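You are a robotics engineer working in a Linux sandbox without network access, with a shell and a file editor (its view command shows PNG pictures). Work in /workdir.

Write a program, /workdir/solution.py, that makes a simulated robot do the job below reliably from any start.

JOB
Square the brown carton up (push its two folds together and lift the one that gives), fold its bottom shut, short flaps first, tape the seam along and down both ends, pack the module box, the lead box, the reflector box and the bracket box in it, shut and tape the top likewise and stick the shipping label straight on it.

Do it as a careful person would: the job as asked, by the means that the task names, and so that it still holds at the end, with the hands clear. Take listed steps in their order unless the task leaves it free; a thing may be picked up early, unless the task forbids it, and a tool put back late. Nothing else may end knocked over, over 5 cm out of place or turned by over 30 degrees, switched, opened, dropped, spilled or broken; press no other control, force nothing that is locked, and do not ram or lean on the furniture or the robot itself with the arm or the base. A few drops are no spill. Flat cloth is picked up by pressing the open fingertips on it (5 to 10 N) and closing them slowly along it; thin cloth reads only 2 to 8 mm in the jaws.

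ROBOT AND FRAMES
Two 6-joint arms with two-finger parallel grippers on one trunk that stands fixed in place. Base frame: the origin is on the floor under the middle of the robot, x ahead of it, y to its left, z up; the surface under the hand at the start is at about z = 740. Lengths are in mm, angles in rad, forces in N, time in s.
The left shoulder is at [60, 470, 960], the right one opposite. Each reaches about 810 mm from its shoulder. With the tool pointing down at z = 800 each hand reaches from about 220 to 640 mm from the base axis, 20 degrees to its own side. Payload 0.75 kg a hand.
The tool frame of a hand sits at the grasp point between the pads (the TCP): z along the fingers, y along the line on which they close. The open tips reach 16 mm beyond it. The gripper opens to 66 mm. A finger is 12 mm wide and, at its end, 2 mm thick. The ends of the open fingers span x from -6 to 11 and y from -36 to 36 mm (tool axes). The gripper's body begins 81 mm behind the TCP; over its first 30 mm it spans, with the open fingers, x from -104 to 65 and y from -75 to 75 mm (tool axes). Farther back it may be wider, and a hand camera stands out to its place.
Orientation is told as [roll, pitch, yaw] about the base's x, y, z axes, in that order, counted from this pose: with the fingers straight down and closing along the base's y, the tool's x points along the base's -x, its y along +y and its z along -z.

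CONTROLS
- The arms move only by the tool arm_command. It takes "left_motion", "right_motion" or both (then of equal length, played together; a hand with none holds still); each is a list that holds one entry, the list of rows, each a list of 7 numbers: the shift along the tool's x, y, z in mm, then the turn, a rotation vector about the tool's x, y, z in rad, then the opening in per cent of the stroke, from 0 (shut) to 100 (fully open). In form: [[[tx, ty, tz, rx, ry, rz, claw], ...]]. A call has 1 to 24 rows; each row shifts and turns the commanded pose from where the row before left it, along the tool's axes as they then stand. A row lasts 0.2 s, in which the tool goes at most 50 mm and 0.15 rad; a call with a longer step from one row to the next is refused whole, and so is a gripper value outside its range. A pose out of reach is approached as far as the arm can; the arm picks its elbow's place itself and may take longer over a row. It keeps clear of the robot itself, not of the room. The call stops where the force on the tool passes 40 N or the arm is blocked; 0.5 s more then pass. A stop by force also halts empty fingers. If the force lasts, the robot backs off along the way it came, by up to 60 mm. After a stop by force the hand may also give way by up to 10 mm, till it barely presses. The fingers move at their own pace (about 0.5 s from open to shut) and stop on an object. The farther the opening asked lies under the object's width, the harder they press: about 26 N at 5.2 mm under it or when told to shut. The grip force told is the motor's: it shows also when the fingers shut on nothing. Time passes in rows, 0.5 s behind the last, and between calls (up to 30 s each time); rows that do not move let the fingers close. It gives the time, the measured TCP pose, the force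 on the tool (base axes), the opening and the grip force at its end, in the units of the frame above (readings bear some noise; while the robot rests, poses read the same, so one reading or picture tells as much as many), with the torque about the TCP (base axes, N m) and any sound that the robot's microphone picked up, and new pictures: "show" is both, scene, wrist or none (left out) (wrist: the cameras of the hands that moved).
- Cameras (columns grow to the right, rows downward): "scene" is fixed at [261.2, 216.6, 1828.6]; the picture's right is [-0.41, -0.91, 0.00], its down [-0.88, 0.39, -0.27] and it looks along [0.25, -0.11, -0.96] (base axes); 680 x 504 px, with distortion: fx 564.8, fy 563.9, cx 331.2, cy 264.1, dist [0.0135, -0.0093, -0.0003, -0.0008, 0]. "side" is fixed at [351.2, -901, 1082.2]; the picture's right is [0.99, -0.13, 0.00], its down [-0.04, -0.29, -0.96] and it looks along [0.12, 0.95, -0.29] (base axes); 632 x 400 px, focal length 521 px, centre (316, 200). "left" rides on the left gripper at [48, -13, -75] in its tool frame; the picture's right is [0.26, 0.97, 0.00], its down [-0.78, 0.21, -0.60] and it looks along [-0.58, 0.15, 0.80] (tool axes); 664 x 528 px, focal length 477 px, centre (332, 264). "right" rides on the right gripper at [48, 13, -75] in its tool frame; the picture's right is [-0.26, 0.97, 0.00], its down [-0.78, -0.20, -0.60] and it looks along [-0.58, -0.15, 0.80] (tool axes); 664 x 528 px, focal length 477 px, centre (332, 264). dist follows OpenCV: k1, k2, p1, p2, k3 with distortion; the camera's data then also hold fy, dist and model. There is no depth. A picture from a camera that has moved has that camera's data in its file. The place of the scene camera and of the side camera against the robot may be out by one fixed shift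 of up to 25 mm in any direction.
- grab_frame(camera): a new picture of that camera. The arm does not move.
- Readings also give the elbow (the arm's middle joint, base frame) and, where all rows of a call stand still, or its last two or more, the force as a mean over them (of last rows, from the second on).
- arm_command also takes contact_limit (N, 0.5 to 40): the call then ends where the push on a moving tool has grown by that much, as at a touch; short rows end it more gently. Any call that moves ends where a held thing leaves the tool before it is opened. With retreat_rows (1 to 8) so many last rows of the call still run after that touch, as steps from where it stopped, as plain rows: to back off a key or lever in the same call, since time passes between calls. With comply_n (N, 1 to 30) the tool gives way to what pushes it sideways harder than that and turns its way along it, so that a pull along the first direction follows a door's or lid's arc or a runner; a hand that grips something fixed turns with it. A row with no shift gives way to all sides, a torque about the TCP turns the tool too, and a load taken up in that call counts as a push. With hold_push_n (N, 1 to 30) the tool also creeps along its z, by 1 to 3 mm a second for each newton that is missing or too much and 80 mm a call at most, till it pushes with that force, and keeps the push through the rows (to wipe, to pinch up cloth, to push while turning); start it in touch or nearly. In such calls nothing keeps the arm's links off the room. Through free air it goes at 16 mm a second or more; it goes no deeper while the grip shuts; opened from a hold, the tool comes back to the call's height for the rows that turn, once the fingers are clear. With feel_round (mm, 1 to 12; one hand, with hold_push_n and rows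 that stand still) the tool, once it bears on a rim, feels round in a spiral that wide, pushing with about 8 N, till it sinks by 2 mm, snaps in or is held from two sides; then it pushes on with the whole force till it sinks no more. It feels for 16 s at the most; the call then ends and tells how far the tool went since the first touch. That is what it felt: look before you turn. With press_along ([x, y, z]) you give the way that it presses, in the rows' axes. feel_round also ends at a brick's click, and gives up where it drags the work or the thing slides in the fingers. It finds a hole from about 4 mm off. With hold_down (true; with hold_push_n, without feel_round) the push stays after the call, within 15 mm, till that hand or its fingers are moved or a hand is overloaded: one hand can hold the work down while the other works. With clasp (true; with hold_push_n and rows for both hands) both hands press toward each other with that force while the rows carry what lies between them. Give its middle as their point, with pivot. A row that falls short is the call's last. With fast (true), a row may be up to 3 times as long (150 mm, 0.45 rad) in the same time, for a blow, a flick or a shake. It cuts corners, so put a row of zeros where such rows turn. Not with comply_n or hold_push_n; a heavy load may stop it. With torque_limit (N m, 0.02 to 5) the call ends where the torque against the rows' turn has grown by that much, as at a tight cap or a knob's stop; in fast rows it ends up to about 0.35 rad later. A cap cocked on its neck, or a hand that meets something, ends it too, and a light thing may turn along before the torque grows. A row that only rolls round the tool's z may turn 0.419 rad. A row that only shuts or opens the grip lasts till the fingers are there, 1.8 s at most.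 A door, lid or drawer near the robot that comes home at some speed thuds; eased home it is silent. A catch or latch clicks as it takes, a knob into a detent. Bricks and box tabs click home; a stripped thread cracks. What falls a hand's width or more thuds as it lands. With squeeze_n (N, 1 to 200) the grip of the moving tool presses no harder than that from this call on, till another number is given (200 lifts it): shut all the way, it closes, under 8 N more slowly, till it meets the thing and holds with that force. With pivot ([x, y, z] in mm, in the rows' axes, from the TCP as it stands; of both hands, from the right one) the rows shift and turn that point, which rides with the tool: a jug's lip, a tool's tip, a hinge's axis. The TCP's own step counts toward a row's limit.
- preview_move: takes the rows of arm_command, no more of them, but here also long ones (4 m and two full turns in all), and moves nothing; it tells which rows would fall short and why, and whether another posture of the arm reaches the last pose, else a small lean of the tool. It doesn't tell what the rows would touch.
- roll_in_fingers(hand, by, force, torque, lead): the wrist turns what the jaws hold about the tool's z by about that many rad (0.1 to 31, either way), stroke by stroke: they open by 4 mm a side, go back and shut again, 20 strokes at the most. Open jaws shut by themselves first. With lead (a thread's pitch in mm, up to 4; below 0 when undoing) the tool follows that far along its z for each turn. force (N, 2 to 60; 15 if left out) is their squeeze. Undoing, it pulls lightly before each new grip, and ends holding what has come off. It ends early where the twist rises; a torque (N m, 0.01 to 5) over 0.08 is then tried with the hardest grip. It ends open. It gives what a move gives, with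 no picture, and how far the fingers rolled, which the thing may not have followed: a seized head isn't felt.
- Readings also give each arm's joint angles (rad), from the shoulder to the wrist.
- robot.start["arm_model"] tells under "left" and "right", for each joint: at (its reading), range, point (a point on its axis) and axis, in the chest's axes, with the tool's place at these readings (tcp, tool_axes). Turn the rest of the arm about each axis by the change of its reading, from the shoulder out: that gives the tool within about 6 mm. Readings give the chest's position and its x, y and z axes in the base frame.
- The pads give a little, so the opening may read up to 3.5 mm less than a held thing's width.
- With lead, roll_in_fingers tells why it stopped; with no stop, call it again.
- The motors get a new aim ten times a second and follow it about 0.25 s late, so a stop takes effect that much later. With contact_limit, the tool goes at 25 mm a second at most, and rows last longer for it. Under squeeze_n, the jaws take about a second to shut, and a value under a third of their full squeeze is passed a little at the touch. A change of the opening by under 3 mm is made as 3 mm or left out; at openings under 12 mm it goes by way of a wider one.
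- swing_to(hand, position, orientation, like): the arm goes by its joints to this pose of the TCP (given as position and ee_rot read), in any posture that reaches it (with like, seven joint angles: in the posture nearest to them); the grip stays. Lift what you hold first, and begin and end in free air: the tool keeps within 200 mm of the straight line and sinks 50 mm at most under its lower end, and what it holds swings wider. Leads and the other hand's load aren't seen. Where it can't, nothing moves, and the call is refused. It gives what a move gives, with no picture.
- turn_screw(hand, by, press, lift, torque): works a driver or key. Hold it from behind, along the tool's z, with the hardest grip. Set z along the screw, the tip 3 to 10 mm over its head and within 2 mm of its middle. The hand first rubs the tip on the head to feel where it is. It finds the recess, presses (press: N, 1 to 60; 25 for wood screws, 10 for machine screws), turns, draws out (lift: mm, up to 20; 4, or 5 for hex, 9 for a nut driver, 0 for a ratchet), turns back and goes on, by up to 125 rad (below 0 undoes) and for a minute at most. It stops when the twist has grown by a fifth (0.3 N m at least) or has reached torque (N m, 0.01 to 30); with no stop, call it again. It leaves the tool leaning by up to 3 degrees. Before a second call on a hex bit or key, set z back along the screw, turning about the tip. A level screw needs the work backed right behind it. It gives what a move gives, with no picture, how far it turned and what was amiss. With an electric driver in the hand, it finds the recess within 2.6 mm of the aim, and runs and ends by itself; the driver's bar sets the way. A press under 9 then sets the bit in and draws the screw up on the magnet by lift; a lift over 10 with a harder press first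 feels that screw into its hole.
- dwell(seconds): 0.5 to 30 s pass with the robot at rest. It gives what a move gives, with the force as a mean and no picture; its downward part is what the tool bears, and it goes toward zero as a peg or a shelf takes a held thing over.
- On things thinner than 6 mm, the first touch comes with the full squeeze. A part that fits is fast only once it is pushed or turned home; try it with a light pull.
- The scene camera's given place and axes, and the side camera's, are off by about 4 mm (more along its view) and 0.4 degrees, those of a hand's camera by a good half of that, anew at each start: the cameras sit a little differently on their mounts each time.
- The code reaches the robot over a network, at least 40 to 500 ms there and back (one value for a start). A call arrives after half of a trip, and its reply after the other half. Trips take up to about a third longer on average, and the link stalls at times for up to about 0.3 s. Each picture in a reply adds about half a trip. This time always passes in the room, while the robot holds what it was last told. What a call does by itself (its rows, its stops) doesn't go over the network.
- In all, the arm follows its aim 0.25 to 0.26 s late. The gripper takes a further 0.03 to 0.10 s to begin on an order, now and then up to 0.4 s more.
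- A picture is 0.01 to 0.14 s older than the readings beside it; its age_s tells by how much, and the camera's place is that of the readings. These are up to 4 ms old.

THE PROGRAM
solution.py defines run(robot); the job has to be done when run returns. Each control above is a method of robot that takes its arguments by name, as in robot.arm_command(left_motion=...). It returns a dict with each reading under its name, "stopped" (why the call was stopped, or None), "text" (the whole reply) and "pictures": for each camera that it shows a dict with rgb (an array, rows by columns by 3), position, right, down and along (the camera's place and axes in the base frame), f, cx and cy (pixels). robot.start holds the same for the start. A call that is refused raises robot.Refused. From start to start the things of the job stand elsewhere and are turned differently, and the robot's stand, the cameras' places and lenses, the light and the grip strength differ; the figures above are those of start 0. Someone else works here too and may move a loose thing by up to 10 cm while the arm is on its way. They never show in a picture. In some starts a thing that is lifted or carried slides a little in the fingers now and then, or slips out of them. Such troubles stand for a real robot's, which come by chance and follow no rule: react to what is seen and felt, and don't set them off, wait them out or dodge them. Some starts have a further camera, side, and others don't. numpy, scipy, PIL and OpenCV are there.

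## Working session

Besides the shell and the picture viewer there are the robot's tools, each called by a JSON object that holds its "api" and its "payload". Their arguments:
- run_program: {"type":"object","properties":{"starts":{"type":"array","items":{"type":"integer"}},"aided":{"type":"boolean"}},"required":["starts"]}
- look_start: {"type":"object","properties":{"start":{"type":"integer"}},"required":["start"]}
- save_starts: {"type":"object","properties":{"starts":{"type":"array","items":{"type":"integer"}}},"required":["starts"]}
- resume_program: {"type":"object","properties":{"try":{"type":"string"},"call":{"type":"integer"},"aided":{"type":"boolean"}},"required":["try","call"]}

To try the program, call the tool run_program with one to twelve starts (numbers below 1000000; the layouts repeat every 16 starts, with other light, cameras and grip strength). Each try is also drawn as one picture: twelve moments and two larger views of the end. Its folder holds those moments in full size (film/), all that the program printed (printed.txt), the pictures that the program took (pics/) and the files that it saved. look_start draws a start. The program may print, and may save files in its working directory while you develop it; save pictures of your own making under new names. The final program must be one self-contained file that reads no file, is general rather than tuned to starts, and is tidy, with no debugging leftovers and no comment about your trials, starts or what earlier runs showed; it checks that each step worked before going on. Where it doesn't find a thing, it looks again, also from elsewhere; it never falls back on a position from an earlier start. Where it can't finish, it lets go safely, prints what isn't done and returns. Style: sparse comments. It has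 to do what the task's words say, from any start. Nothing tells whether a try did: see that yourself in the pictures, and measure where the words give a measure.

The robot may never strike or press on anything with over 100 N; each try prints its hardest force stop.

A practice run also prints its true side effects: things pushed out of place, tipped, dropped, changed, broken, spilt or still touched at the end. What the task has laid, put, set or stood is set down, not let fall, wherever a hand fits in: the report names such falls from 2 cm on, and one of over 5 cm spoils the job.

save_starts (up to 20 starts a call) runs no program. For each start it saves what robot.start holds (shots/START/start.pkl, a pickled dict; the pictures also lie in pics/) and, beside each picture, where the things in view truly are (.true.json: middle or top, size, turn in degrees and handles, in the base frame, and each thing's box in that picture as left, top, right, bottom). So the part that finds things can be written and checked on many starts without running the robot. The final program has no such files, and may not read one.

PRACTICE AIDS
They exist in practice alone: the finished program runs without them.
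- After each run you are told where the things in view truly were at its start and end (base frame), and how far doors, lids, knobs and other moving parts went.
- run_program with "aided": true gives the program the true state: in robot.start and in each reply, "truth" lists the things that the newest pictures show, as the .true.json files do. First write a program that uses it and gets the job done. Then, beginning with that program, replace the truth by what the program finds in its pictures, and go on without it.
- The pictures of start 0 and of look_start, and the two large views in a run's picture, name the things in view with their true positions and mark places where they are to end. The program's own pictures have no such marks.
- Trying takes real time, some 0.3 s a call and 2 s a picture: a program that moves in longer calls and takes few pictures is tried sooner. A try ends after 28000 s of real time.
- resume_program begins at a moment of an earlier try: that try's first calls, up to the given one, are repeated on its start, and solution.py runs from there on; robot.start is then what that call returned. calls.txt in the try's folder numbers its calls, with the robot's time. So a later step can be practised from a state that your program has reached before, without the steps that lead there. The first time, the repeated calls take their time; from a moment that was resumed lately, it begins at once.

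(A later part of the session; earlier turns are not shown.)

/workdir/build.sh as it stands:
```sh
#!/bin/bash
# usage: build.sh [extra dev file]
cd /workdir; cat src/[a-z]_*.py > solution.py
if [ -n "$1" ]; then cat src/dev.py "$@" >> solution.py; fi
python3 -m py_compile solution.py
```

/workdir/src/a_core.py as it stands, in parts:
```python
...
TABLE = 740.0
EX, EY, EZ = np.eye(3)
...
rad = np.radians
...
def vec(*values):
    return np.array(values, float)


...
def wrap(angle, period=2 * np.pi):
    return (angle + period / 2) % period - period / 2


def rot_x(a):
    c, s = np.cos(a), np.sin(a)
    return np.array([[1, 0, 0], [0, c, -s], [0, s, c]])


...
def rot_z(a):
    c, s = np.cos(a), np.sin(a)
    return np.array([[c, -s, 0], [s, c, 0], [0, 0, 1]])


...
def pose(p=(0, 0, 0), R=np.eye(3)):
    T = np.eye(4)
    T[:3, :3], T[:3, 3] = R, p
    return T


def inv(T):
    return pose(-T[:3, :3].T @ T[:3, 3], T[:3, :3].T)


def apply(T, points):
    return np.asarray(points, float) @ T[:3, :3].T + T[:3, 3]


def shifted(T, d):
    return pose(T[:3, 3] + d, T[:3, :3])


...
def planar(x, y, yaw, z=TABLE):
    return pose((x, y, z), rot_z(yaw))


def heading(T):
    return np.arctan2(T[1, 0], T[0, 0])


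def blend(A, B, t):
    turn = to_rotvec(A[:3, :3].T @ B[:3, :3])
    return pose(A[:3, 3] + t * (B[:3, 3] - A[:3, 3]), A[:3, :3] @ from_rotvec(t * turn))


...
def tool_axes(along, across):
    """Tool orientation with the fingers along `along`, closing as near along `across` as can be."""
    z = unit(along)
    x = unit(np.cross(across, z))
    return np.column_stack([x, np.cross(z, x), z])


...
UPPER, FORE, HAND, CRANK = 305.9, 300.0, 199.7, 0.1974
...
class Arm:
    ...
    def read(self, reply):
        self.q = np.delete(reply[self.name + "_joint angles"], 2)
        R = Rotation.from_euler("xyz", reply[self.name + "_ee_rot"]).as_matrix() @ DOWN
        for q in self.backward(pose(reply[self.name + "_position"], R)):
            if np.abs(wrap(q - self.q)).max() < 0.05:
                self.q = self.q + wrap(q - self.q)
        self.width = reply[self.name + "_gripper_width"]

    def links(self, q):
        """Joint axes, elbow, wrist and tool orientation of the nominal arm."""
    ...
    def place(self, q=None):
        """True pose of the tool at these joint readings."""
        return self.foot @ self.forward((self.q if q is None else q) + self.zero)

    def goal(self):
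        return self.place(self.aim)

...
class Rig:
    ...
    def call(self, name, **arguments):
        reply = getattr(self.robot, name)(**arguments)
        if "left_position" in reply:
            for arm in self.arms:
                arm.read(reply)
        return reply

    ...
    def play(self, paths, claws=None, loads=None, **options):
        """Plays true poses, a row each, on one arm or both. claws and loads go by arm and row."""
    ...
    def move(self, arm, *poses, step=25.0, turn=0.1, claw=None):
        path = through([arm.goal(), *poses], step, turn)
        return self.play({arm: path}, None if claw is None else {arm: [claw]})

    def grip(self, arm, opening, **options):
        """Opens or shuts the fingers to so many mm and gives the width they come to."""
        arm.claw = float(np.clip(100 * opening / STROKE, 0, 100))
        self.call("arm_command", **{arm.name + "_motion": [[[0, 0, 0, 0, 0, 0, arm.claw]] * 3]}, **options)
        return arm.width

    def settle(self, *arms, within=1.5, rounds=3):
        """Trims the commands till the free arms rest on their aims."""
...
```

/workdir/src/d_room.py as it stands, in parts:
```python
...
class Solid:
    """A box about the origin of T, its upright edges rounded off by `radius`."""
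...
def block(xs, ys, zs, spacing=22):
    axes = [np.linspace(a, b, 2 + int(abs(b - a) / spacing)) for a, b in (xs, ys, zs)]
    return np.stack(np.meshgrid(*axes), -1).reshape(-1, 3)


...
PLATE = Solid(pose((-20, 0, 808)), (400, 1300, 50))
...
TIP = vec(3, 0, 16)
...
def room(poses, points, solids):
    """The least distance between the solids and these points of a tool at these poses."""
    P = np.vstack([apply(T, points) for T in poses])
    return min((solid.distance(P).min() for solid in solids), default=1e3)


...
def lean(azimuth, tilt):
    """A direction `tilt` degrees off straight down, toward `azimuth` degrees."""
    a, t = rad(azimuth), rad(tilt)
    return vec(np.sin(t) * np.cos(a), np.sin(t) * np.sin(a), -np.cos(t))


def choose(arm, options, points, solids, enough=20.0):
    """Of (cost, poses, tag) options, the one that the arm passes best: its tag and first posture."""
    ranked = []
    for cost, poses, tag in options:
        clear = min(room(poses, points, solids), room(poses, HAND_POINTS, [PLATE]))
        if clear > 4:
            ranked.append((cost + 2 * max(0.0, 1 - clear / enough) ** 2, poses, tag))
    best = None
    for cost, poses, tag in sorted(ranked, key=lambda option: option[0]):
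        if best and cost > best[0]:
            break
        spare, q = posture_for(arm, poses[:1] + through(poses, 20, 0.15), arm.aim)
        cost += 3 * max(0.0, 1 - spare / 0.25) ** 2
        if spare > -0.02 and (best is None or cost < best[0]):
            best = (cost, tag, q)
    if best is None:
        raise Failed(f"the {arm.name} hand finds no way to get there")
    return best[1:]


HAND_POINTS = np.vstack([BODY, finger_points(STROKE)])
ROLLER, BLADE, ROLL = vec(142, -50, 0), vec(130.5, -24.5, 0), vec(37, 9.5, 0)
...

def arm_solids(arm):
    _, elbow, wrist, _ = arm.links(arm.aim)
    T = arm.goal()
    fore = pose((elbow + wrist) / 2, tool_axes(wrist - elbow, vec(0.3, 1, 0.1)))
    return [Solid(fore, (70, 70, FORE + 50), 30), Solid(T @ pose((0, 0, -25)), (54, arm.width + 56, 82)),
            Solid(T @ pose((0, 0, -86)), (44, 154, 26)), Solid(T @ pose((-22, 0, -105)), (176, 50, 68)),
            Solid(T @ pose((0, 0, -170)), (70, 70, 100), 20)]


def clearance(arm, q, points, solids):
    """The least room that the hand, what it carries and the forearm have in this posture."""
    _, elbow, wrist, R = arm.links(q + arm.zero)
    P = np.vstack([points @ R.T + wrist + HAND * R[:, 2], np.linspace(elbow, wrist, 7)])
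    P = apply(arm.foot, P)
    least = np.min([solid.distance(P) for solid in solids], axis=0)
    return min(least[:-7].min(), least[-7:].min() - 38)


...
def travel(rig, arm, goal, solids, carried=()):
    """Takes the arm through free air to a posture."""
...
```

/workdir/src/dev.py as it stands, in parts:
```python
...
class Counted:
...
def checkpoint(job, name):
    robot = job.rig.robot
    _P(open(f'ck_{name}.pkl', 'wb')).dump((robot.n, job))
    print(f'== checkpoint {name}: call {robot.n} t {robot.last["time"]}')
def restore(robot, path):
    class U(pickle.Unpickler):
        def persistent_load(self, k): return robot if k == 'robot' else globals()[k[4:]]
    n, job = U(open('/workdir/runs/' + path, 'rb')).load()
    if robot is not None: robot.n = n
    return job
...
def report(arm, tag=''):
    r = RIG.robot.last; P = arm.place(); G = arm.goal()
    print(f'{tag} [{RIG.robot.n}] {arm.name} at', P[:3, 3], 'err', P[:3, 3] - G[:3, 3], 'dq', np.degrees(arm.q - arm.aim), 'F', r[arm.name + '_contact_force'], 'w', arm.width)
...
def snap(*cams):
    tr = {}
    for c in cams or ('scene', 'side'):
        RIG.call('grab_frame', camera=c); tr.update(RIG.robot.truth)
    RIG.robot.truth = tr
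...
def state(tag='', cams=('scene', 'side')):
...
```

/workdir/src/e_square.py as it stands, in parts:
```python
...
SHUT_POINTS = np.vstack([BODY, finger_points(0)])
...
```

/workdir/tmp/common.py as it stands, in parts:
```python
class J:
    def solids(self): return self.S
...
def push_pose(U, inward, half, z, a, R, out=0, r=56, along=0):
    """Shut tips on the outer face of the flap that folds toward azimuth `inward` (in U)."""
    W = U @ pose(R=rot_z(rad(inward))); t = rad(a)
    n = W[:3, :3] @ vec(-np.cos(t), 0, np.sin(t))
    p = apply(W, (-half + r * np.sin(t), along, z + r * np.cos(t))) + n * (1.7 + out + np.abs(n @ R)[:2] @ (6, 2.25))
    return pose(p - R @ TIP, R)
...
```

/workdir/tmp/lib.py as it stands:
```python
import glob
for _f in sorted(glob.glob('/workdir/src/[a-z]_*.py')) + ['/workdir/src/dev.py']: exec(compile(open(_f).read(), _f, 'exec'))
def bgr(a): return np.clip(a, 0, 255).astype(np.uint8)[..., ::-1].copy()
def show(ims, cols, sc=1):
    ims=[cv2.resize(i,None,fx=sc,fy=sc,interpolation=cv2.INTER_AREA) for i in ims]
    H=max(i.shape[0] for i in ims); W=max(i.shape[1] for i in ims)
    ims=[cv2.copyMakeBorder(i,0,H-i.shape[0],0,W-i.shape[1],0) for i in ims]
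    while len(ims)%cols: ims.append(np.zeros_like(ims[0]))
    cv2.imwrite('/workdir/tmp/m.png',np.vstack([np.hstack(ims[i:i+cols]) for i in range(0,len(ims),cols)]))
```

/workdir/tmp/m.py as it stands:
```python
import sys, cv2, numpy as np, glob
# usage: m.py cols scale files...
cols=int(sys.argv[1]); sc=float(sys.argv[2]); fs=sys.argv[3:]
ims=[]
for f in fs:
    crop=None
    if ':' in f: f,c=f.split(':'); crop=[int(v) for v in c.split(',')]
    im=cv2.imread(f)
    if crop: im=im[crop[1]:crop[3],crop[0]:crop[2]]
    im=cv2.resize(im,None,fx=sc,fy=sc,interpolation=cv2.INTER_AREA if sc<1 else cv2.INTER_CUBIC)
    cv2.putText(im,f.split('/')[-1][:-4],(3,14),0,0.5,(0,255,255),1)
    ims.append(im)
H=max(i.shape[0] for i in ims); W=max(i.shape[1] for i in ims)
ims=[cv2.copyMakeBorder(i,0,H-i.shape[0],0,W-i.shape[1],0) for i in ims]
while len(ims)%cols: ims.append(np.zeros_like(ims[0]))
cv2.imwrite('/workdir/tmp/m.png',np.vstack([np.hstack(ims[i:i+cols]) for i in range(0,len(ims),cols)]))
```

{"api": "resume_program", "payload": {"try": "045_start13", "call": 193, "aided": true}}

```text
start 13: the program ran to its end; ended at 450 s after 32 calls; force stops 0; side effects: none; picture: runs/046_start13/film.png
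truly, at the start (base frame, mm): brown carton middle [425.0, 55.0, 742.0], turned -90.0 degrees; module box middle [305.0, 272.0, 758.0], turned -105.0 degrees; brown carton inside top [380.0, 55.0, 818.0], turned -90.0 degrees; lead box middle [445.0, 244.0, 755.0], turned 174.0 degrees; reflector box middle [401.0, 463.0, 751.0], turned 10.0 degrees; bracket box middle [419.0, -461.0, 756.0], turned 79.0 degrees; shipping label middle [555.0, 270.0, 815.0], turned -90.0 degrees; brown carton back bottom flap middle [336.0, -95.0, 751.0], turned to 0.0 degrees (shut 90.0, open 0.0); brown carton front bottom flap middle [336.0, 55.0, 742.0], turned to 0.0 degrees (shut 90.0, open 0.0); brown carton right bottom flap middle [340.0, -130.0, 744.0], turned to -0.0 degrees (shut 90.0, open 0.0); brown carton left bottom flap middle [340.0, 90.0, 748.0], turned to 0.0 degrees (shut 90.0, open 0.0); label feeder middle [581.0, 270.0, 777.0], turned -90.0 degrees; brown carton back wall middle [425.0, -95.0, 751.0], turned to 178.0 degrees (shut 90.0, open 0.0); brown carton right wall middle [425.0, -130.0, 744.0], turned to 2.0 degrees (shut 90.0, open 0.0); brown carton left wall middle [425.0, 90.0, 748.0], turned to 2.0 degrees (shut 90.0, open 0.0); brown carton back top flap middle [514.0, -95.0, 751.0], turned to 0.0 degrees (shut 90.0, open 0.0)
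truly, at the end (base frame, mm): brown carton middle [329.0, 30.0, 866.0], turned -112.0 degrees; module box middle [305.0, 272.0, 758.0], turned -105.0 degrees; brown carton inside top [400.0, 1.0, 911.0], turned -112.0 degrees; lead box middle [445.0, 244.0, 755.0], turned 174.0 degrees; reflector box middle [401.0, 463.0, 751.0], turned 10.0 degrees; bracket box middle [419.0, -461.0, 756.0], turned 79.0 degrees; shipping label middle [555.0, 270.0, 815.0], turned -90.0 degrees; brown carton back bottom flap middle [441.0, -19.0, 940.0], turned to 53.2 degrees (shut 90.0, open 0.0); brown carton front bottom flap middle [357.0, 18.0, 940.0], turned to 53.1 degrees (shut 90.0, open 0.0); brown carton right bottom flap middle [372.0, -69.0, 915.0], turned to 88.0 degrees (shut 90.0, open 0.0); brown carton left bottom flap middle [426.0, 68.0, 915.0], turned to 88.0 degrees (shut 90.0, open 0.0); brown carton back wall middle [470.0, -31.0, 866.0], turned to 91.2 degrees (shut 90.0, open 0.0); brown carton right wall middle [357.0, -104.0, 866.0], turned to 88.8 degrees (shut 90.0, open 0.0); brown carton left wall middle [442.0, 103.0, 866.0], turned to 88.8 degrees (shut 90.0, open 0.0); brown carton back top flap middle [470.0, -31.0, 778.0], turned to -0.0 degrees (shut 90.0, open 0.0); brown carton front top flap middle [330.0, 29.0, 778.0], turned to 2.2 degrees (shut 90.0, open 0.0)
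truly, parts that move: brown carton back bottom flap turns from 90 (shut) to 0 (open) degrees: 0 at the start, -1.5 to 90.3 on the way, 53.2 at the end; brown carton front bottom flap turns from 90 (shut) to 0 (open) degrees: 0 at the start, -1.3 to 90.3 on the way, 53.1 at the end; brown carton right bottom flap turns from 90 (shut) to 0 (open) degrees: -0 at the start, -0 to 137.4 on the way, 88 at the end; brown carton left bottom flap turns from 90 (shut) to 0 (open) degrees: 0 at the start, 0 to 132.4 on the way, 88 at the end; brown carton back wall turns from 90 (shut) to 0 (open) degrees: 178 at the start, 89.8 to 178 on the way, 91.2 at the end; brown carton right wall turns from 90 (shut) to 0 (open) degrees: 2 at the start, 2 to 90.1 on the way, 88.8 at the end; brown carton left wall turns from 90 (shut) to 0 (open) degrees: 2 at the start, 2 to 90.1 on the way, 88.8 at the end; brown carton back top flap turns from 90 (shut) to 0 (open) degrees: 0 at the start, 0 to 8.2 on the way, -0 at the end
right [100, 0]
left [-70, 0]
20 [204] mid [403.6  -0.5 866.7] axis [   0    0 -100] yaw -24 th 89 bb=12 bt=1 fb=11 ft=1 lb=80 rb=83
 [204] left at [333.9  34.4 984.7] err [-5.3 -0.7  0.1] dq [ 0.5 -0.4  0.6  0.6 -0.3 -0.5] F [-11.2, 8.5, 0.5] w 0.0
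 [204] right at [467.3 -38.  985.7] err [ 9.8 -7.5  1.2] dq [-1.1 -0.  -0.2 -0.3 -0.2  0.1] F [17.3, 5.8, 0.8] w 0.0
40 [207] mid [406.8  -3.4 867.7] axis [   1    1 -100] yaw -25 th 90 bb=18 bt=2 fb=21 ft=-1 lb=81 rb=83
 [207] left at [342.8  22.  980.7] err [-13.4  -6.    5.1] dq [ 1.3 -0.8  0.4  1.   0.3 -0.7] F [-18.9, 13.8, 4.0] w 0.0
 [207] right at [463.1 -39.  985. ] err [ 21.9 -15.3   9.1] dq [-2.3 -0.8 -0.3 -0.7 -0.9  0.1] F [22.5, 3.2, 4.1] w 0.0
60 [210] mid [410.5  -7.6 867.6] axis [   0    1 -100] yaw -23 th 90 bb=24 bt=8 fb=26 ft=-5 lb=83 rb=83
 [210] left at [350.5  14.4 978.9] err [-17.4  -8.6  16.4] dq [ 1.6 -1.9  0.1  1.5  1.1 -1.2] F [-22.3, 17.0, 12.8] w 0.0
 [210] right at [462.8 -40.9 983.1] err [ 33.6 -22.4  20.2] dq [-3.5 -1.8 -0.3 -0.4 -1.7 -0.1] F [27.6, 1.8, 8.1] w 0.0
90 [213] mid [399.   -0.5 866.3] axis [   0    0 -100] yaw -22 th 89 bb=83 bt=0 fb=81 ft=3 lb=89 rb=89
 [213] left at [373.8  14.3 944.1] err [-3.2 -4.9  7.7] dq [ 0.6 -0.6 -0.   1.1 -0.6 -0.6] F [-1.4, -2.8, 8.1] w 0.0
 [213] right at [426.  -17.9 943.8] err [ 6.1 -3.3  7.4] dq [-0.7 -0.6 -0.   0.4 -0.1 -0.3] F [4.5, -1.6, 8.0] w 0.0
== checkpoint long: call 213 t 348.7
rest [216] mid [399.3  -0.5 866.3] axis [   0    0 -100] yaw -22 th 89 bb=42 bt=0 fb=41 ft=2 lb=87 rb=88
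held [222] mid [399.5  -0.5 866.3] axis [   0    0 -100] yaw -22 th 89 bb=90 bt=0 fb=90 ft=2 lb=90 rb=90
rest [225] mid [399.4  -0.5 866.3] axis [   0    0 -100] yaw -22 th 89 bb=53 bt=-0 fb=53 ft=2 lb=88 rb=88
```

```bash
cd /workdir
python3 - <<'EOF'
import pickle
s=pickle.load(open('shots/13/start.pkl','rb'))
import json,glob
for f in glob.glob('shots/13/pics/*scene.true.json'):
    for t in json.load(open(f))['things']:
        if 'carton' not in t['name'] or 'inside' in t['name']: print(t)
EOF
ls runs/046_start13 runs/046_start13/pics; python3 tmp/m.py 2 1 $(ls runs/046_start13/pics/*scene.png | tail -1) $(ls runs/046_start13/pics/*side.png | tail -1)
```

```text
{'name': 'module box', 'centre': [305.0, 272.0, 758.0], 'size': [150.0, 58.0, 36.0], 'yaw': -105.0, 'tilt': 0, 'foot_top_z': [740.0, 776.0], 'box': [190, 256, 266, 323]}
{'name': 'brown carton inside', 'top': [380.0, 55.0, 818.0], 'size': [208.0, 138.0], 'yaw': -90.0}
{'name': 'lead box', 'centre': [445.0, 244.0, 755.0], 'size': [80.0, 55.0, 30.0], 'yaw': 174.0, 'tilt': 0, 'foot_top_z': [740.0, 770.0], 'box': [247, 211, 289, 258]}
{'name': 'reflector box', 'centre': [401.0, 463.0, 751.0], 'size': [70.0, 52.0, 22.0], 'yaw': 10.0, 'tilt': 0, 'foot_top_z': [740.0, 762.0], 'box': [149, 197, 184, 235]}
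{'name': 'bracket box', 'centre': [419.0, -461.0, 756.0], 'size': [76.0, 44.0, 32.0], 'yaw': 79.0, 'tilt': 0, 'foot_top_z': [740.0, 772.0], 'box': [560, 353, 611, 394]}
{'name': 'shipping label', 'centre': [555.0, 270.0, 815.0], 'size': [76.0, 114.0, 0.0], 'yaw': -90.0, 'tilt': 0, 'foot_top_z': [814.0, 816.0], 'box': [247, 145, 303, 206]}
{'name': 'label feeder', 'centre': [581.0, 270.0, 777.0], 'size': [120.0, 118.0, 75.0], 'yaw': -90.0, 'tilt': 0, 'foot_top_z': [740.0, 815.0], 'box': [244, 130, 318, 207]}
runs/046_start13:
calls.txt
ck_long.pkl
film
film.png
pics
printed.txt
solution.py

runs/046_start13/pics:
239_left.json
239_left.png
249_side.json
249_side.png
250_scene.json
250_scene.png
252_side.json
252_side.png
253_scene.json
253_scene.png
255_side.json
255_side.png
256_scene.json
256_scene.png
258_side.json
258_side.png
259_scene.json
259_scene.png
261_side.json
261_side.png
262_scene.json
262_scene.png
270_side.json
270_side.png
271_scene.json
271_scene.png
273_side.json
273_side.png
274_scene.json
274_scene.png
```

View /workdir/tmp/m.png

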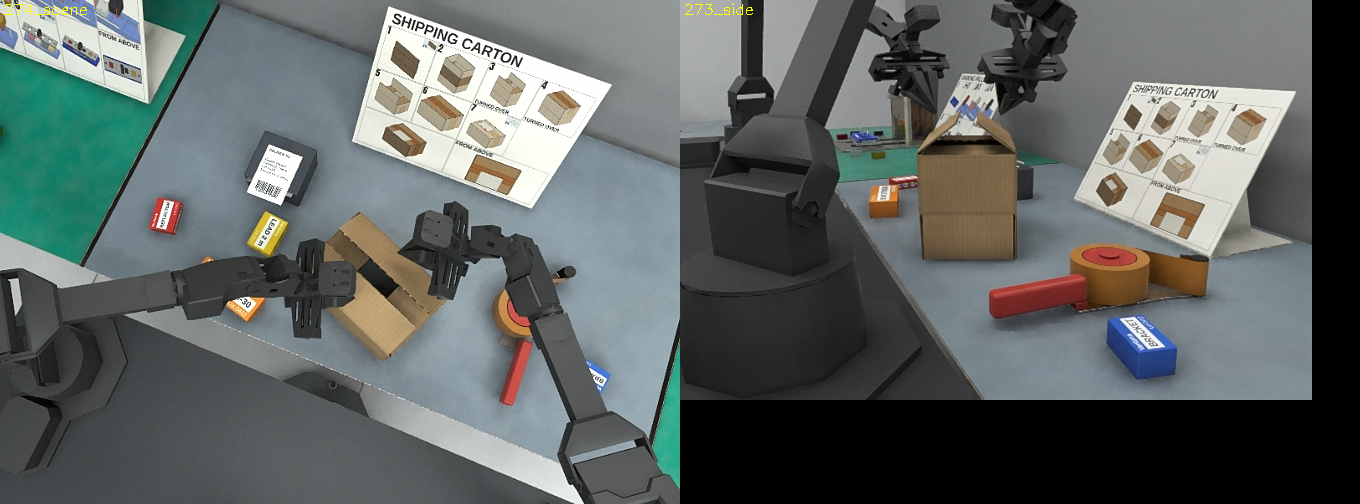

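```bash
cd /workdir; python3 - <<'EOF'
import re
s=open('src/d_room.py').read()
old=s[s.index('def arm_solids(arm):'):s.index('def clearance(')]
new='''def hand_solids(T, opening):
    return [Solid(T @ pose((3, 0, 2)), (26, opening + 20, 28)), Solid(T @ pose((0, 0, -42)), (54, opening + 56, 64)),
            Solid(T @ pose((0, 0, -86)), (44, 154, 26)), Solid(T @ pose((44, 0, -83)), (44, 50, 24)),
            Solid(T @ pose((-50, 0, -117)), (122, 48, 42)), Solid(T @ pose((0, 0, -165)), (70, 70, 110), 20)]


def arm_solids(arm):
    _, elbow, wrist, _ = arm.links(arm.aim)
    fore = pose((elbow + wrist) / 2, tool_axes(wrist - elbow, vec(0.3, 1, 0.1)))
    return [Solid(fore, (70, 70, FORE + 50), 30), *hand_solids(arm.goal(), arm.width)]


'''
s=s.replace(old,new)
s=s.replace('''def choose(arm, options, points, solids, enough=20.0):
    """Of (cost, poses, tag) options, the one that the arm passes best: its tag and first posture."""
    ranked = []
    for cost, poses, tag in options:
        clear = min(room(poses, points, solids), room(poses, HAND_POINTS, [PLATE]))
''','''def stance(azimuth, tilt, roll=0.0):
    """Tool axes for a leaning hand; with no roll its fingers lie side by side, the camera underneath."""
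    return tool_axes(lean(azimuth, tilt), vec(-np.sin(rad(azimuth)), np.cos(rad(azimuth)), 0)) @ rot_z(rad(roll))


def touch(point, normal, R, out=0.0):
    """The pose in which shut fingertips meet a face at this point."""
    return pose(point + normal * (out + np.abs(normal @ R)[:2] @ (6, 2.25)) - R @ TIP, R)


def choose(arm, options, points, solids, enough=20.0, moving=()):
    """Of (cost, poses, tag) options, the one that the arm passes best: its tag and first posture."""
    ranked = []
    for cost, poses, tag in options:
        clear = min(room(poses, points, solids), room(poses, HAND_POINTS, [PLATE]),
                    *(room([T], points, there) for T, there in zip(poses, moving)))
''')
open('src/d_room.py','w').write(s)
EOF
python3 - <<'EOF'
exec(open('/workdir/tmp/lib.py').read())
print(stance(0,45,0))
EOF
cat > tmp/e24.py <<'EOF'
def swivel(job, U, V, level):
    rig = job.rig; plans = {}; other = ()
    a0, a1 = np.degrees(heading(U)), np.degrees(heading(U) + wrap(heading(V) - heading(U)))
    def at(arm, t, out, d0, d1, roll, up=0):
        F = blend(U, V, t); n = F[:3, 0] * -arm.side
        R = stance(a0 + t * (a1 - a0) + 90 - 90 * arm.side + d0 + t * (d1 - d0), 58, roll)
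        return touch(F[:3, 3] + n * 113.4 + (level - 30 + up) * EZ, n, R, out)
    for arm in rig.arms[::-1]:
        def path(*k): return [at(arm, 0, 40, *k)] + [at(arm, t, 0, *k) for t in np.linspace(0, 1, 6)] + [at(arm, 1, 40, *k)]
        opts = [((abs(d0) + abs(d1)) / 90, path(d0, d1, roll), (d0, d1, roll)) for d0 in (-40, -20, 0, 20, 40) for d1 in (-40, -20, 0, 20, 40) for roll in (0, 180)]
        plans[arm], q = choose(arm, opts, SHUT_POINTS, job.solids()); print(arm.name, plans[arm])
        rig.grip(arm, 0); travel(rig, arm, q, job.solids() + [Solid(U @ pose((0, 0, 127)), (230, 160, 254))])
    def go(steps): rig.play({a: [at(a, t, out, *plans[a]) for t, out in steps] for a in rig.arms})
    go([(0, o) for o in (30, 20, 12, 7, 3, 0, -2, -4, -5)])
    go([(t, -5) for t in np.linspace(0, 1, 22)[1:]] + [(1, -5)]); report(rig.left); report(rig.right)
    go([(1, o) for o in (0, 5, 15, 28, 40)])
def run(robot):
    global RIG
    robot = Counted(robot); job = restore(robot, '046_start13/ck_long.pkl'); RIG = rig = job.rig
    L, R = rig.left, rig.right; U = job.U
    inw = {L: 0, R: 180}; Rs = dict(zip(rig.arms, job.Rs))
    def fold(path): rig.play({a: [push_pose(U, inw[a], 76.7, 177, t, Rs[a], out) for t, out in path] for a in rig.arms})
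    fold([(95, 0)]); [rig.call('dwell', seconds=30) for _ in range(3)]
    fold([(t, 0) for t in range(90, 20, -8)] + [(20, 20)])
    U = U @ pose(R=rot_z(-np.pi / 2)); V = planar(390, 10, rad(-45))
    swivel(job, U, V, 177); state('turned'); job.U = V
    tube = [Solid(V @ pose((0, 0, 115)), (230, 160, 230))]
    G = job.gun = pose(vec(454, -310, 769) + job.off)
    gun = job.S[-4:]; job.S = [s for s in job.S if np.linalg.norm(s.T[:2, 3] - apply(G, (0, -20, 0))[:2]) > 150 or abs(s.T[2, 3] - 769) > 2]; print(len(job.S))
    rig.grip(R, 50)
    def gp(roll, z): return G @ pose((-44, -18, z), stance(0, 0, roll))
    roll, q = choose(R, [(0, [gp(r, 70), gp(r, -6)], r) for r in (0,)], HAND_POINTS, job.S)
    travel(rig, R, q, job.S + gun + tube); rig.settle(R); snap('right', 'scene'); print(robot.truth.get('red tape gun'))
    rig.move(R, gp(roll, -6), step=12); rig.settle(R); print('w', rig.grip(R, 0)); report(R); snap('right', 'side')
    rig.loads['right'] = [(-4 * EZ, inv(gp(roll, -6)) @ G @ vec(20, 0, 0, 1))]; rig.loads['right'] = [(-4 * EZ, rig.loads['right'][0][1][:3])]
    rig.move(R, gp(roll, 60), step=8); rig.call('dwell', seconds=2); report(R); snap('right', 'side'); print(robot.truth.get('red tape gun'))
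    job.hold = inv(G) @ gp(roll, -6)
    checkpoint(job, 'gun')
EOF
./build.sh tmp/common.py tmp/e24.py && python3 tmp/dry.py
```

```text
[[-0.7  0.   0.7]
 [ 0.   1.   0. ]
 [-0.7  0.  -0.7]]
right (0, -20, 0)
left (0, -20, 0)
5
None
w 0.0
None
dry ok
```

{"api": "resume_program", "payload": {"try": "046_start13", "call": 213, "aided": true}}

```text
start 13: the program ran to its end; ended at 487 s after 35 calls; force stops 0; side effects: wp gun is still touched; picture: runs/047_start13/film.png
truly, at the start (base frame, mm): brown carton middle [425.0, 55.0, 742.0], turned -90.0 degrees; module box middle [305.0, 272.0, 758.0], turned -105.0 degrees; brown carton inside top [380.0, 55.0, 818.0], turned -90.0 degrees; lead box middle [445.0, 244.0, 755.0], turned 174.0 degrees; reflector box middle [401.0, 463.0, 751.0], turned 10.0 degrees; bracket box middle [419.0, -461.0, 756.0], turned 79.0 degrees; shipping label middle [555.0, 270.0, 815.0], turned -90.0 degrees; brown carton back bottom flap middle [336.0, -95.0, 751.0], turned to 0.0 degrees (shut 90.0, open 0.0); brown carton front bottom flap middle [336.0, 55.0, 742.0], turned to 0.0 degrees (shut 90.0, open 0.0); brown carton right bottom flap middle [340.0, -130.0, 744.0], turned to -0.0 degrees (shut 90.0, open 0.0); brown carton left bottom flap middle [340.0, 90.0, 748.0], turned to 0.0 degrees (shut 90.0, open 0.0); label feeder middle [581.0, 270.0, 777.0], turned -90.0 degrees; brown carton back wall middle [425.0, -95.0, 751.0], turned to 178.0 degrees (shut 90.0, open 0.0); brown carton right wall middle [425.0, -130.0, 744.0], turned to 2.0 degrees (shut 90.0, open 0.0); brown carton left wall middle [425.0, 90.0, 748.0], turned to 2.0 degrees (shut 90.0, open 0.0); brown carton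 back top flap middle [514.0, -95.0, 751.0], turned to 0.0 degrees (shut 90.0, open 0.0)
truly, at the end (base frame, mm): brown carton middle [337.0, -46.0, 866.0], turned -44.0 degrees; module box middle [305.0, 272.0, 758.0], turned -105.0 degrees; brown carton inside top [390.0, 9.0, 911.0], turned -44.0 degrees; lead box middle [445.0, 244.0, 755.0], turned 174.0 degrees; reflector box middle [401.0, 463.0, 751.0], turned 10.0 degrees; bracket box middle [419.0, -461.0, 756.0], turned 79.0 degrees; shipping label middle [555.0, 270.0, 815.0], turned -90.0 degrees; brown carton left wall middle [312.0, 85.0, 866.0], turned to 88.1 degrees (shut 90.0, open 0.0); red tape gun middle [458.0, -309.0, 817.0], turned 0.0 degrees; brown carton left bottom flap middle [338.0, 58.0, 914.0], turned to 88.5 degrees (shut 90.0, open 0.0); brown carton left top flap middle [311.0, 86.0, 782.0], turned to -1.0 degrees (shut 90.0, open 0.0); brown carton front bottom flap middle [358.0, -25.0, 940.0], turned to 52.7 degrees (shut 90.0, open 0.0); brown carton back bottom flap middle [426.0, 39.0, 940.0], turned to 52.7 degrees (shut 90.0, open 0.0); brown carton back wall middle [447.0, 61.0, 866.0], turned to 91.9 degrees (shut 90.0, open 0.0); brown carton back top flap middle [447.0, 61.0, 778.0], turned to 0.6 degrees (shut 90.0, open 0.0); brown carton front top flap middle [337.0, -46.0, 778.0], turned to 0.0 degrees (shut 90.0, open 0.0)
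truly, parts that move: brown carton back bottom flap turns from 90 (shut) to 0 (open) degrees: 0 at the start, -1.4 to 90.3 on the way, 52.7 at the end; brown carton front bottom flap turns from 90 (shut) to 0 (open) degrees: 0 at the start, -1.2 to 90.3 on the way, 52.7 at the end; brown carton right bottom flap turns from 90 (shut) to 0 (open) degrees: -0 at the start, -0 to 90 on the way, 88.5 at the end; brown carton left bottom flap turns from 90 (shut) to 0 (open) degrees: 0 at the start, 0 to 90 on the way, 88.5 at the end; brown carton back wall turns from 90 (shut) to 0 (open) degrees: 178 at the start, 89.8 to 178 on the way, 91.9 at the end; brown carton right wall turns from 90 (shut) to 0 (open) degrees: 2 at the start, 2 to 90.1 on the way, 88.1 at the end; brown carton left wall turns from 90 (shut) to 0 (open) degrees: 2 at the start, 2 to 90.1 on the way, 88.1 at the end; brown carton back top flap turns from 90 (shut) to 0 (open) degrees: 0 at the start, -0.1 to 8.2 on the way, 0.6 at the end
right (0, -20, 0)
left (0, -20, 0)
 [231] left at [305.1 101.1 896.9] err [-0.6  0.9 -1.1] dq [ 0.  -0.   0.2  0.2  0.1 -0.2] F [2.7, -1.7, -3.9] w 0.0
 [231] right at [480.1 -86.3 898.1] err [ 5.7 -6.2  0.1] dq [-0.8  0.  -0.  -0.   0.   0.2] F [-8.2, -8.5, 1.6] w 0.0
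turned [234] mid [392.1   7.2 866.3] axis [   0    0 -100] yaw 46 th 88 bb=53 fb=53 lb=88 lt=-1 rb=88 rt=0
5
{'name': 'red tape gun', 'centre': [454.0, -310.0, 769.0], 'size': [307.0, 125.0, 58.0], 'yaw': 0.0, 'tilt': 0, 'foot_top_z': [740.0, 798.0], 'handles': [[360.0, -327.0, 769.0]]}
w 21.7
 [242] right at [ 408.3 -326.3  763.4] err [-0.4 -0.8  0.4] dq [ 0.1 -0.2  0.3 -0.5 -0.3  0.6] F [-0.1, 0.5, 7.0] w 21.7
 [246] right at [ 410.3 -324.6  830.6] err [1.6 0.9 1.6] dq [ 0.1 -0.1 -0.2 -0.3 -0.1  0.1] F [0.8, -1.0, -9.3] w 21.7
{'name': 'red tape gun', 'centre': [458.0, -309.0, 817.0], 'size': [307.0, 125.0, 58.0], 'yaw': 0.0, 'tilt': 21, 'foot_top_z': [734.0, 900.0], 'handles': [[370.0, -326.0, 850.0]]}
== checkpoint gun: call 248 t 486.6
```

```bash
cd /workdir; ls runs/047_start13/pics | grep png; python3 tmp/m.py 2 1 $(ls runs/047_start13/pics/*right.png | tail -3) $(ls runs/047_start13/pics/*side.png | tail -1)
```

```text
262_scene.png
286_scene.png
287_side.png
292_right.png
293_scene.png
296_right.png
297_side.png
300_right.png
301_side.png
```

View /workdir/tmp/m.png

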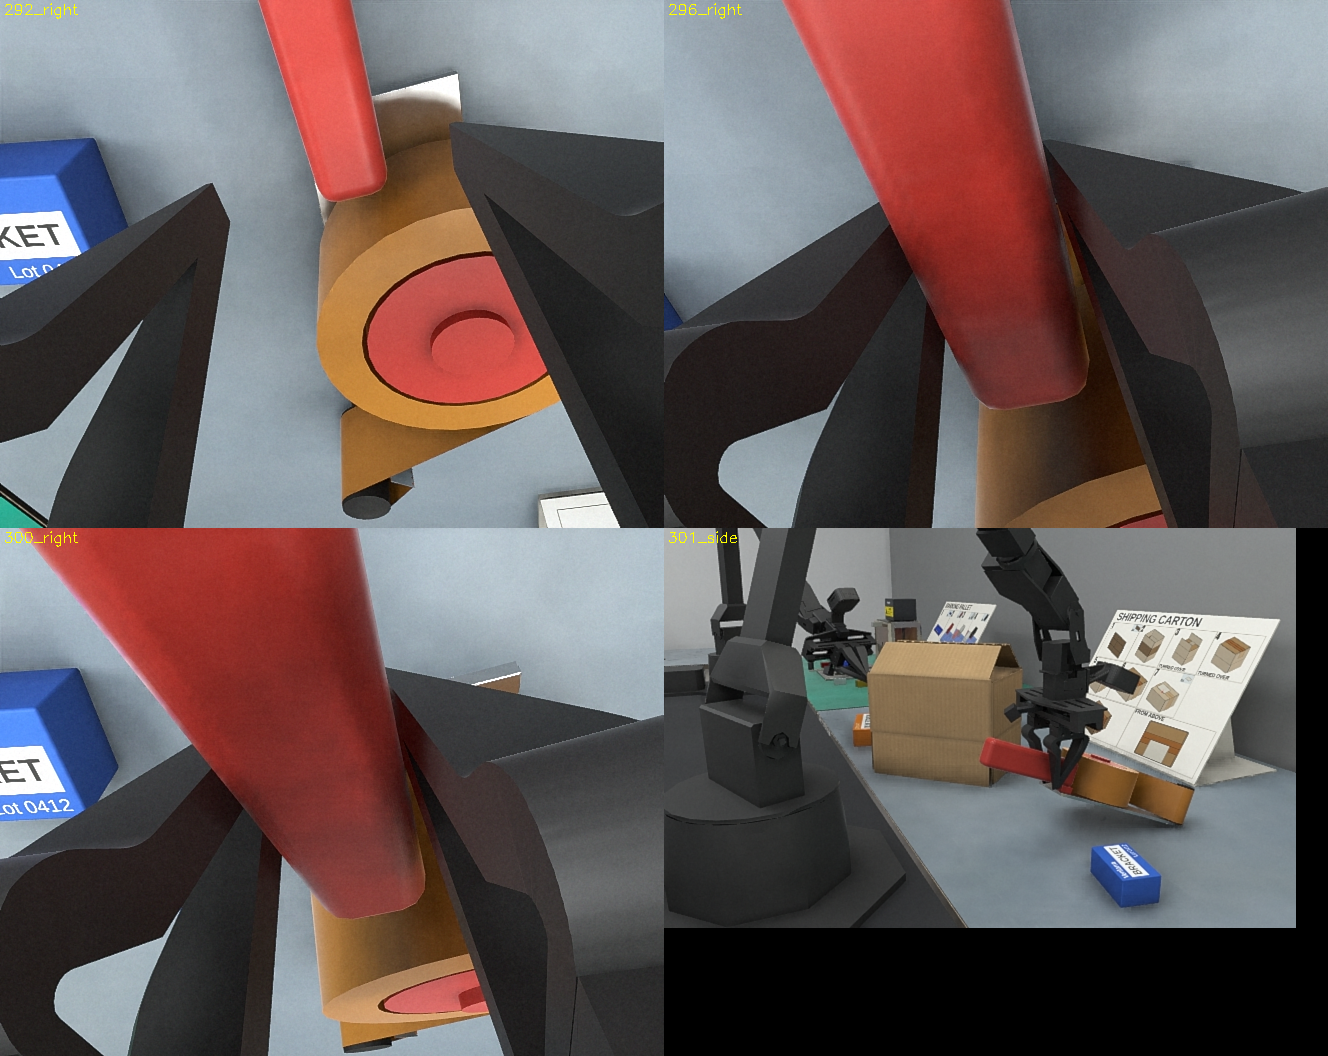

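```bash
cd /workdir
cat >> tmp/common.py <<'EOF'
def gun_truth(job, tag=''):
    """expected (rigid grip) against true gun"""
    t = RIG.robot.truth.get('red tape gun')
    if not t: print(tag, 'gun unseen'); return
    E = RIG.right.place() @ inv(job.hold); c = vec(*t['centre']) + job.off
    out = f"{tag} [{RIG.robot.n}] gun c(in expected) {apply(inv(E), c)} tilt {t['tilt']} exp {np.degrees(np.arccos(E[2, 2])):.0f}"
    if t.get('handles'):
        h = apply(inv(E), vec(*t['handles'][0]) + job.off); d = apply(inv(E), c) - h
        out += f" droop {np.degrees(np.arctan2(-d[2], d[0])):.1f} pry {np.degrees(np.arctan2(d[1], d[0])) - 10.3:.1f}"
    print(out, 'w', RIG.right.width)
def use_axes(phi, pitch): return rot_z(rad(phi)) @ rot_x(np.pi / 2) @ rot_z(-rad(pitch))
_a = np.linspace(0, 2 * np.pi, 24, endpoint=False); _c = np.column_stack([np.cos(_a), np.sin(_a), 0 * _a])
GUN_POINTS = np.vstack([ROLLER + 12 * _c + (0, 0, z) for z in (-29, 26)] + [ROLL + 53 * _c + (0, 0, z) for z in (-26, 24)] + [block((-153, -24), (-29, -7), (-17, 17), 40)])
EOF
cat > tmp/e25.py <<'EOF'
def run(robot):
    global RIG
    robot = Counted(robot); job = restore(robot, '047_start13/ck_gun.pkl'); RIG = rig = job.rig
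    L, R = rig.left, rig.right; G = job.gun; H = G @ job.hold
    rig.move(R, shifted(H, 190 * EZ), step=10); snap('side'); gun_truth(job, 'lifted'); rig.call('dwell', seconds=10); snap('side', 'right'); gun_truth(job, 'crept')
    rig.move(R, shifted(H, vec(0, 0, 100)), step=10); rig.loads['right'] = (); rig.move(R, H, step=6); rig.grip(R, 50); snap('side', 'right'); gun_truth(job, 'down')
    t = robot.truth.get('red tape gun', dict(centre=(454, -310, 769), yaw=0)); G = job.gun = pose(vec(*t['centre']) + job.off, rot_z(rad(t['yaw'])))
    job.hold = pose((-37, -18, -3), stance(0, 0, 0)); rig.move(R, G @ job.hold, step=4); rig.settle(R); rig.grip(R, 0); snap('side'); gun_truth(job, 'regrip')
    checkpoint(job, 'regrip')
    N = ROLLER + (0, 0, -29); A = pose(apply(G, N), G[:3, :3]); B = pose(A[:3, 3], use_axes(-20, 70))
    def at(t):
        T = blend(A, B, t) @ pose(-N)
        return shifted(T, (TABLE - apply(T, GUN_POINTS)[:, 2].min() - 2 * min(1, 10 * t) + 300 * max(0, t - 0.55)) * EZ) @ job.hold
    rig.loads['right'] = [(-3 * EZ, TIP)]
    for a, b in ((0, .25), (.25, .5), (.5, .75), (.75, 1)):
        rig.play({R: [at(t) for t in np.linspace(a, b, 11)[1:]]}); snap('side'); gun_truth(job, f'{b}')
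    snap('right', 'scene'); checkpoint(job, 'up')
    P = R.goal()
    for p in (90, 60, 40, 20, 40, 80):
        rig.move(R, pose(P[:3, 3], use_axes(-20, p) @ job.hold[:3, :3]), turn=0.06); snap('side'); gun_truth(job, f'pitch {p}')
EOF
./build.sh tmp/common.py tmp/e25.py && python3 tmp/dry.py | tail -1
```

```text
dry ok
```

{"api": "resume_program", "payload": {"try": "047_start13", "call": 248, "aided": true}}

```text
start 13: the program ran to its end; ended at 540 s after 37 calls; force stops 0; side effects: wp gun is still touched; picture: runs/048_start13/film.png
truly, at the start (base frame, mm): brown carton middle [425.0, 55.0, 742.0], turned -90.0 degrees; module box middle [305.0, 272.0, 758.0], turned -105.0 degrees; brown carton inside top [380.0, 55.0, 818.0], turned -90.0 degrees; lead box middle [445.0, 244.0, 755.0], turned 174.0 degrees; reflector box middle [401.0, 463.0, 751.0], turned 10.0 degrees; bracket box middle [419.0, -461.0, 756.0], turned 79.0 degrees; shipping label middle [555.0, 270.0, 815.0], turned -90.0 degrees; brown carton back bottom flap middle [336.0, -95.0, 751.0], turned to 0.0 degrees (shut 90.0, open 0.0); brown carton front bottom flap middle [336.0, 55.0, 742.0], turned to 0.0 degrees (shut 90.0, open 0.0); brown carton right bottom flap middle [340.0, -130.0, 744.0], turned to -0.0 degrees (shut 90.0, open 0.0); brown carton left bottom flap middle [340.0, 90.0, 748.0], turned to 0.0 degrees (shut 90.0, open 0.0); label feeder middle [581.0, 270.0, 777.0], turned -90.0 degrees; brown carton back wall middle [425.0, -95.0, 751.0], turned to 178.0 degrees (shut 90.0, open 0.0); brown carton right wall middle [425.0, -130.0, 744.0], turned to 2.0 degrees (shut 90.0, open 0.0); brown carton left wall middle [425.0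, 90.0, 748.0], turned to 2.0 degrees (shut 90.0, open 0.0); brown carton back top flap middle [514.0, -95.0, 751.0], turned to 0.0 degrees (shut 90.0, open 0.0)
truly, at the end (base frame, mm): brown carton middle [337.0, -46.0, 866.0], turned -44.0 degrees; module box middle [305.0, 272.0, 758.0], turned -105.0 degrees; brown carton inside top [390.0, 9.0, 911.0], turned -44.0 degrees; lead box middle [445.0, 244.0, 755.0], turned 174.0 degrees; reflector box middle [401.0, 463.0, 751.0], turned 10.0 degrees; bracket box middle [419.0, -461.0, 756.0], turned 79.0 degrees; shipping label middle [555.0, 270.0, 815.0], turned -90.0 degrees; red tape gun middle [572.0, -390.0, 1028.0], turned -1.0 degrees; brown carton left wall middle [312.0, 85.0, 866.0], turned to 88.1 degrees (shut 90.0, open 0.0); brown carton left bottom flap middle [338.0, 58.0, 914.0], turned to 88.5 degrees (shut 90.0, open 0.0); brown carton left top flap middle [311.0, 86.0, 782.0], turned to -1.0 degrees (shut 90.0, open 0.0); brown carton front bottom flap middle [358.0, -25.0, 940.0], turned to 52.7 degrees (shut 90.0, open 0.0); brown carton back bottom flap middle [426.0, 39.0, 940.0], turned to 52.7 degrees (shut 90.0, open 0.0); brown carton back wall middle [447.0, 61.0, 866.0], turned to 91.9 degrees (shut 90.0, open 0.0); brown carton back top flap middle [447.0, 61.0, 778.0], turned to 0.6 degrees (shut 90.0, open 0.0); brown carton front top flap middle [337.0, -46.0, 778.0], turned to 0.0 degrees (shut 90.0, open 0.0)
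truly, parts that move: brown carton back bottom flap turns from 90 (shut) to 0 (open) degrees: 0 at the start, 0 to 90.3 on the way, 52.7 at the end; brown carton front bottom flap turns from 90 (shut) to 0 (open) degrees: 0 at the start, 0 to 90.3 on the way, 52.7 at the end; brown carton right bottom flap turns from 90 (shut) to 0 (open) degrees: -0 at the start, -0 to 90 on the way, 88.5 at the end; brown carton left bottom flap turns from 90 (shut) to 0 (open) degrees: 0 at the start, 0 to 90 on the way, 88.5 at the end; brown carton back wall turns from 90 (shut) to 0 (open) degrees: 178 at the start, 91.1 to 178 on the way, 91.9 at the end; brown carton right wall turns from 90 (shut) to 0 (open) degrees: 2 at the start, 2 to 88.9 on the way, 88.1 at the end; brown carton left wall turns from 90 (shut) to 0 (open) degrees: 2 at the start, 2 to 88.1 on the way, 88.1 at the end; brown carton back top flap turns from 90 (shut) to 0 (open) degrees: 0 at the start, -0.1 to 1.4 on the way, 0.6 at the end
lifted [250] gun c(in expected) [ -1.6  -0.7 -34.1] tilt 37 exp 0 droop 37.1 pry 2.3 w 21.7
crept [253] gun c(in expected) [ -1.4  -0.2 -34.2] tilt 36 exp 1 droop 37.2 pry 2.3 w 21.7
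down [258] gun c(in expected) [-0.5  0.3 -1. ] tilt 0 exp 0 droop -0.4 pry 0.3 w 49.7
regrip [263] gun c(in expected) [-1.5 -0.  -0.3] tilt 0 exp 0 droop -0.2 pry 0.5 w 21.8
== checkpoint regrip: call 263 t 514.6
0.25 [265] gun c(in expected) [-0.5 -1.2 -1.4] tilt 25 exp 25 droop 0.8 pry -0.2 w 21.8
0.5 [267] gun c(in expected) [ 0.6 -2.3 -2. ] tilt 50 exp 48 droop 2.1 pry 0.2 w 21.8
0.75 [269] gun c(in expected) [ 1.1 -3.1 -1. ] tilt 73 exp 71 droop 3.1 pry -0.1 w 21.8
1 [271] gun c(in expected) [ 1.6 -4.   0.3] tilt 93 exp 90 droop 3.2 pry -0.4 w 21.8
== checkpoint up: call 273 t 525.7
pitch 90 [275] gun c(in expected) [ 3.3 -3.   0.3] tilt 93 exp 90 droop 3.0 pry 0.2 w 21.8
pitch 60 [277] gun c(in expected) [ 1.7 -3.5  0.5] tilt 93 exp 90 droop 2.5 pry 0.7 w 21.8
pitch 40 [279] gun c(in expected) [ 0.6 -3.7  0.5] tilt 92 exp 90 droop 2.6 pry 0.1 w 21.8
pitch 20 [281] gun c(in expected) [-0.2 -2.9  0.5] tilt 91 exp 90 droop 2.8 pry 0.1 w 21.8
pitch 40 [283] gun c(in expected) [ 0.8 -3.4  0.3] tilt 92 exp 90 droop 2.8 pry 0.4 w 21.8
pitch 80 [285] gun c(in expected) [ 2.9 -3.3 -0. ] tilt 93 exp 90 droop 3.1 pry -0.0 w 21.8
```

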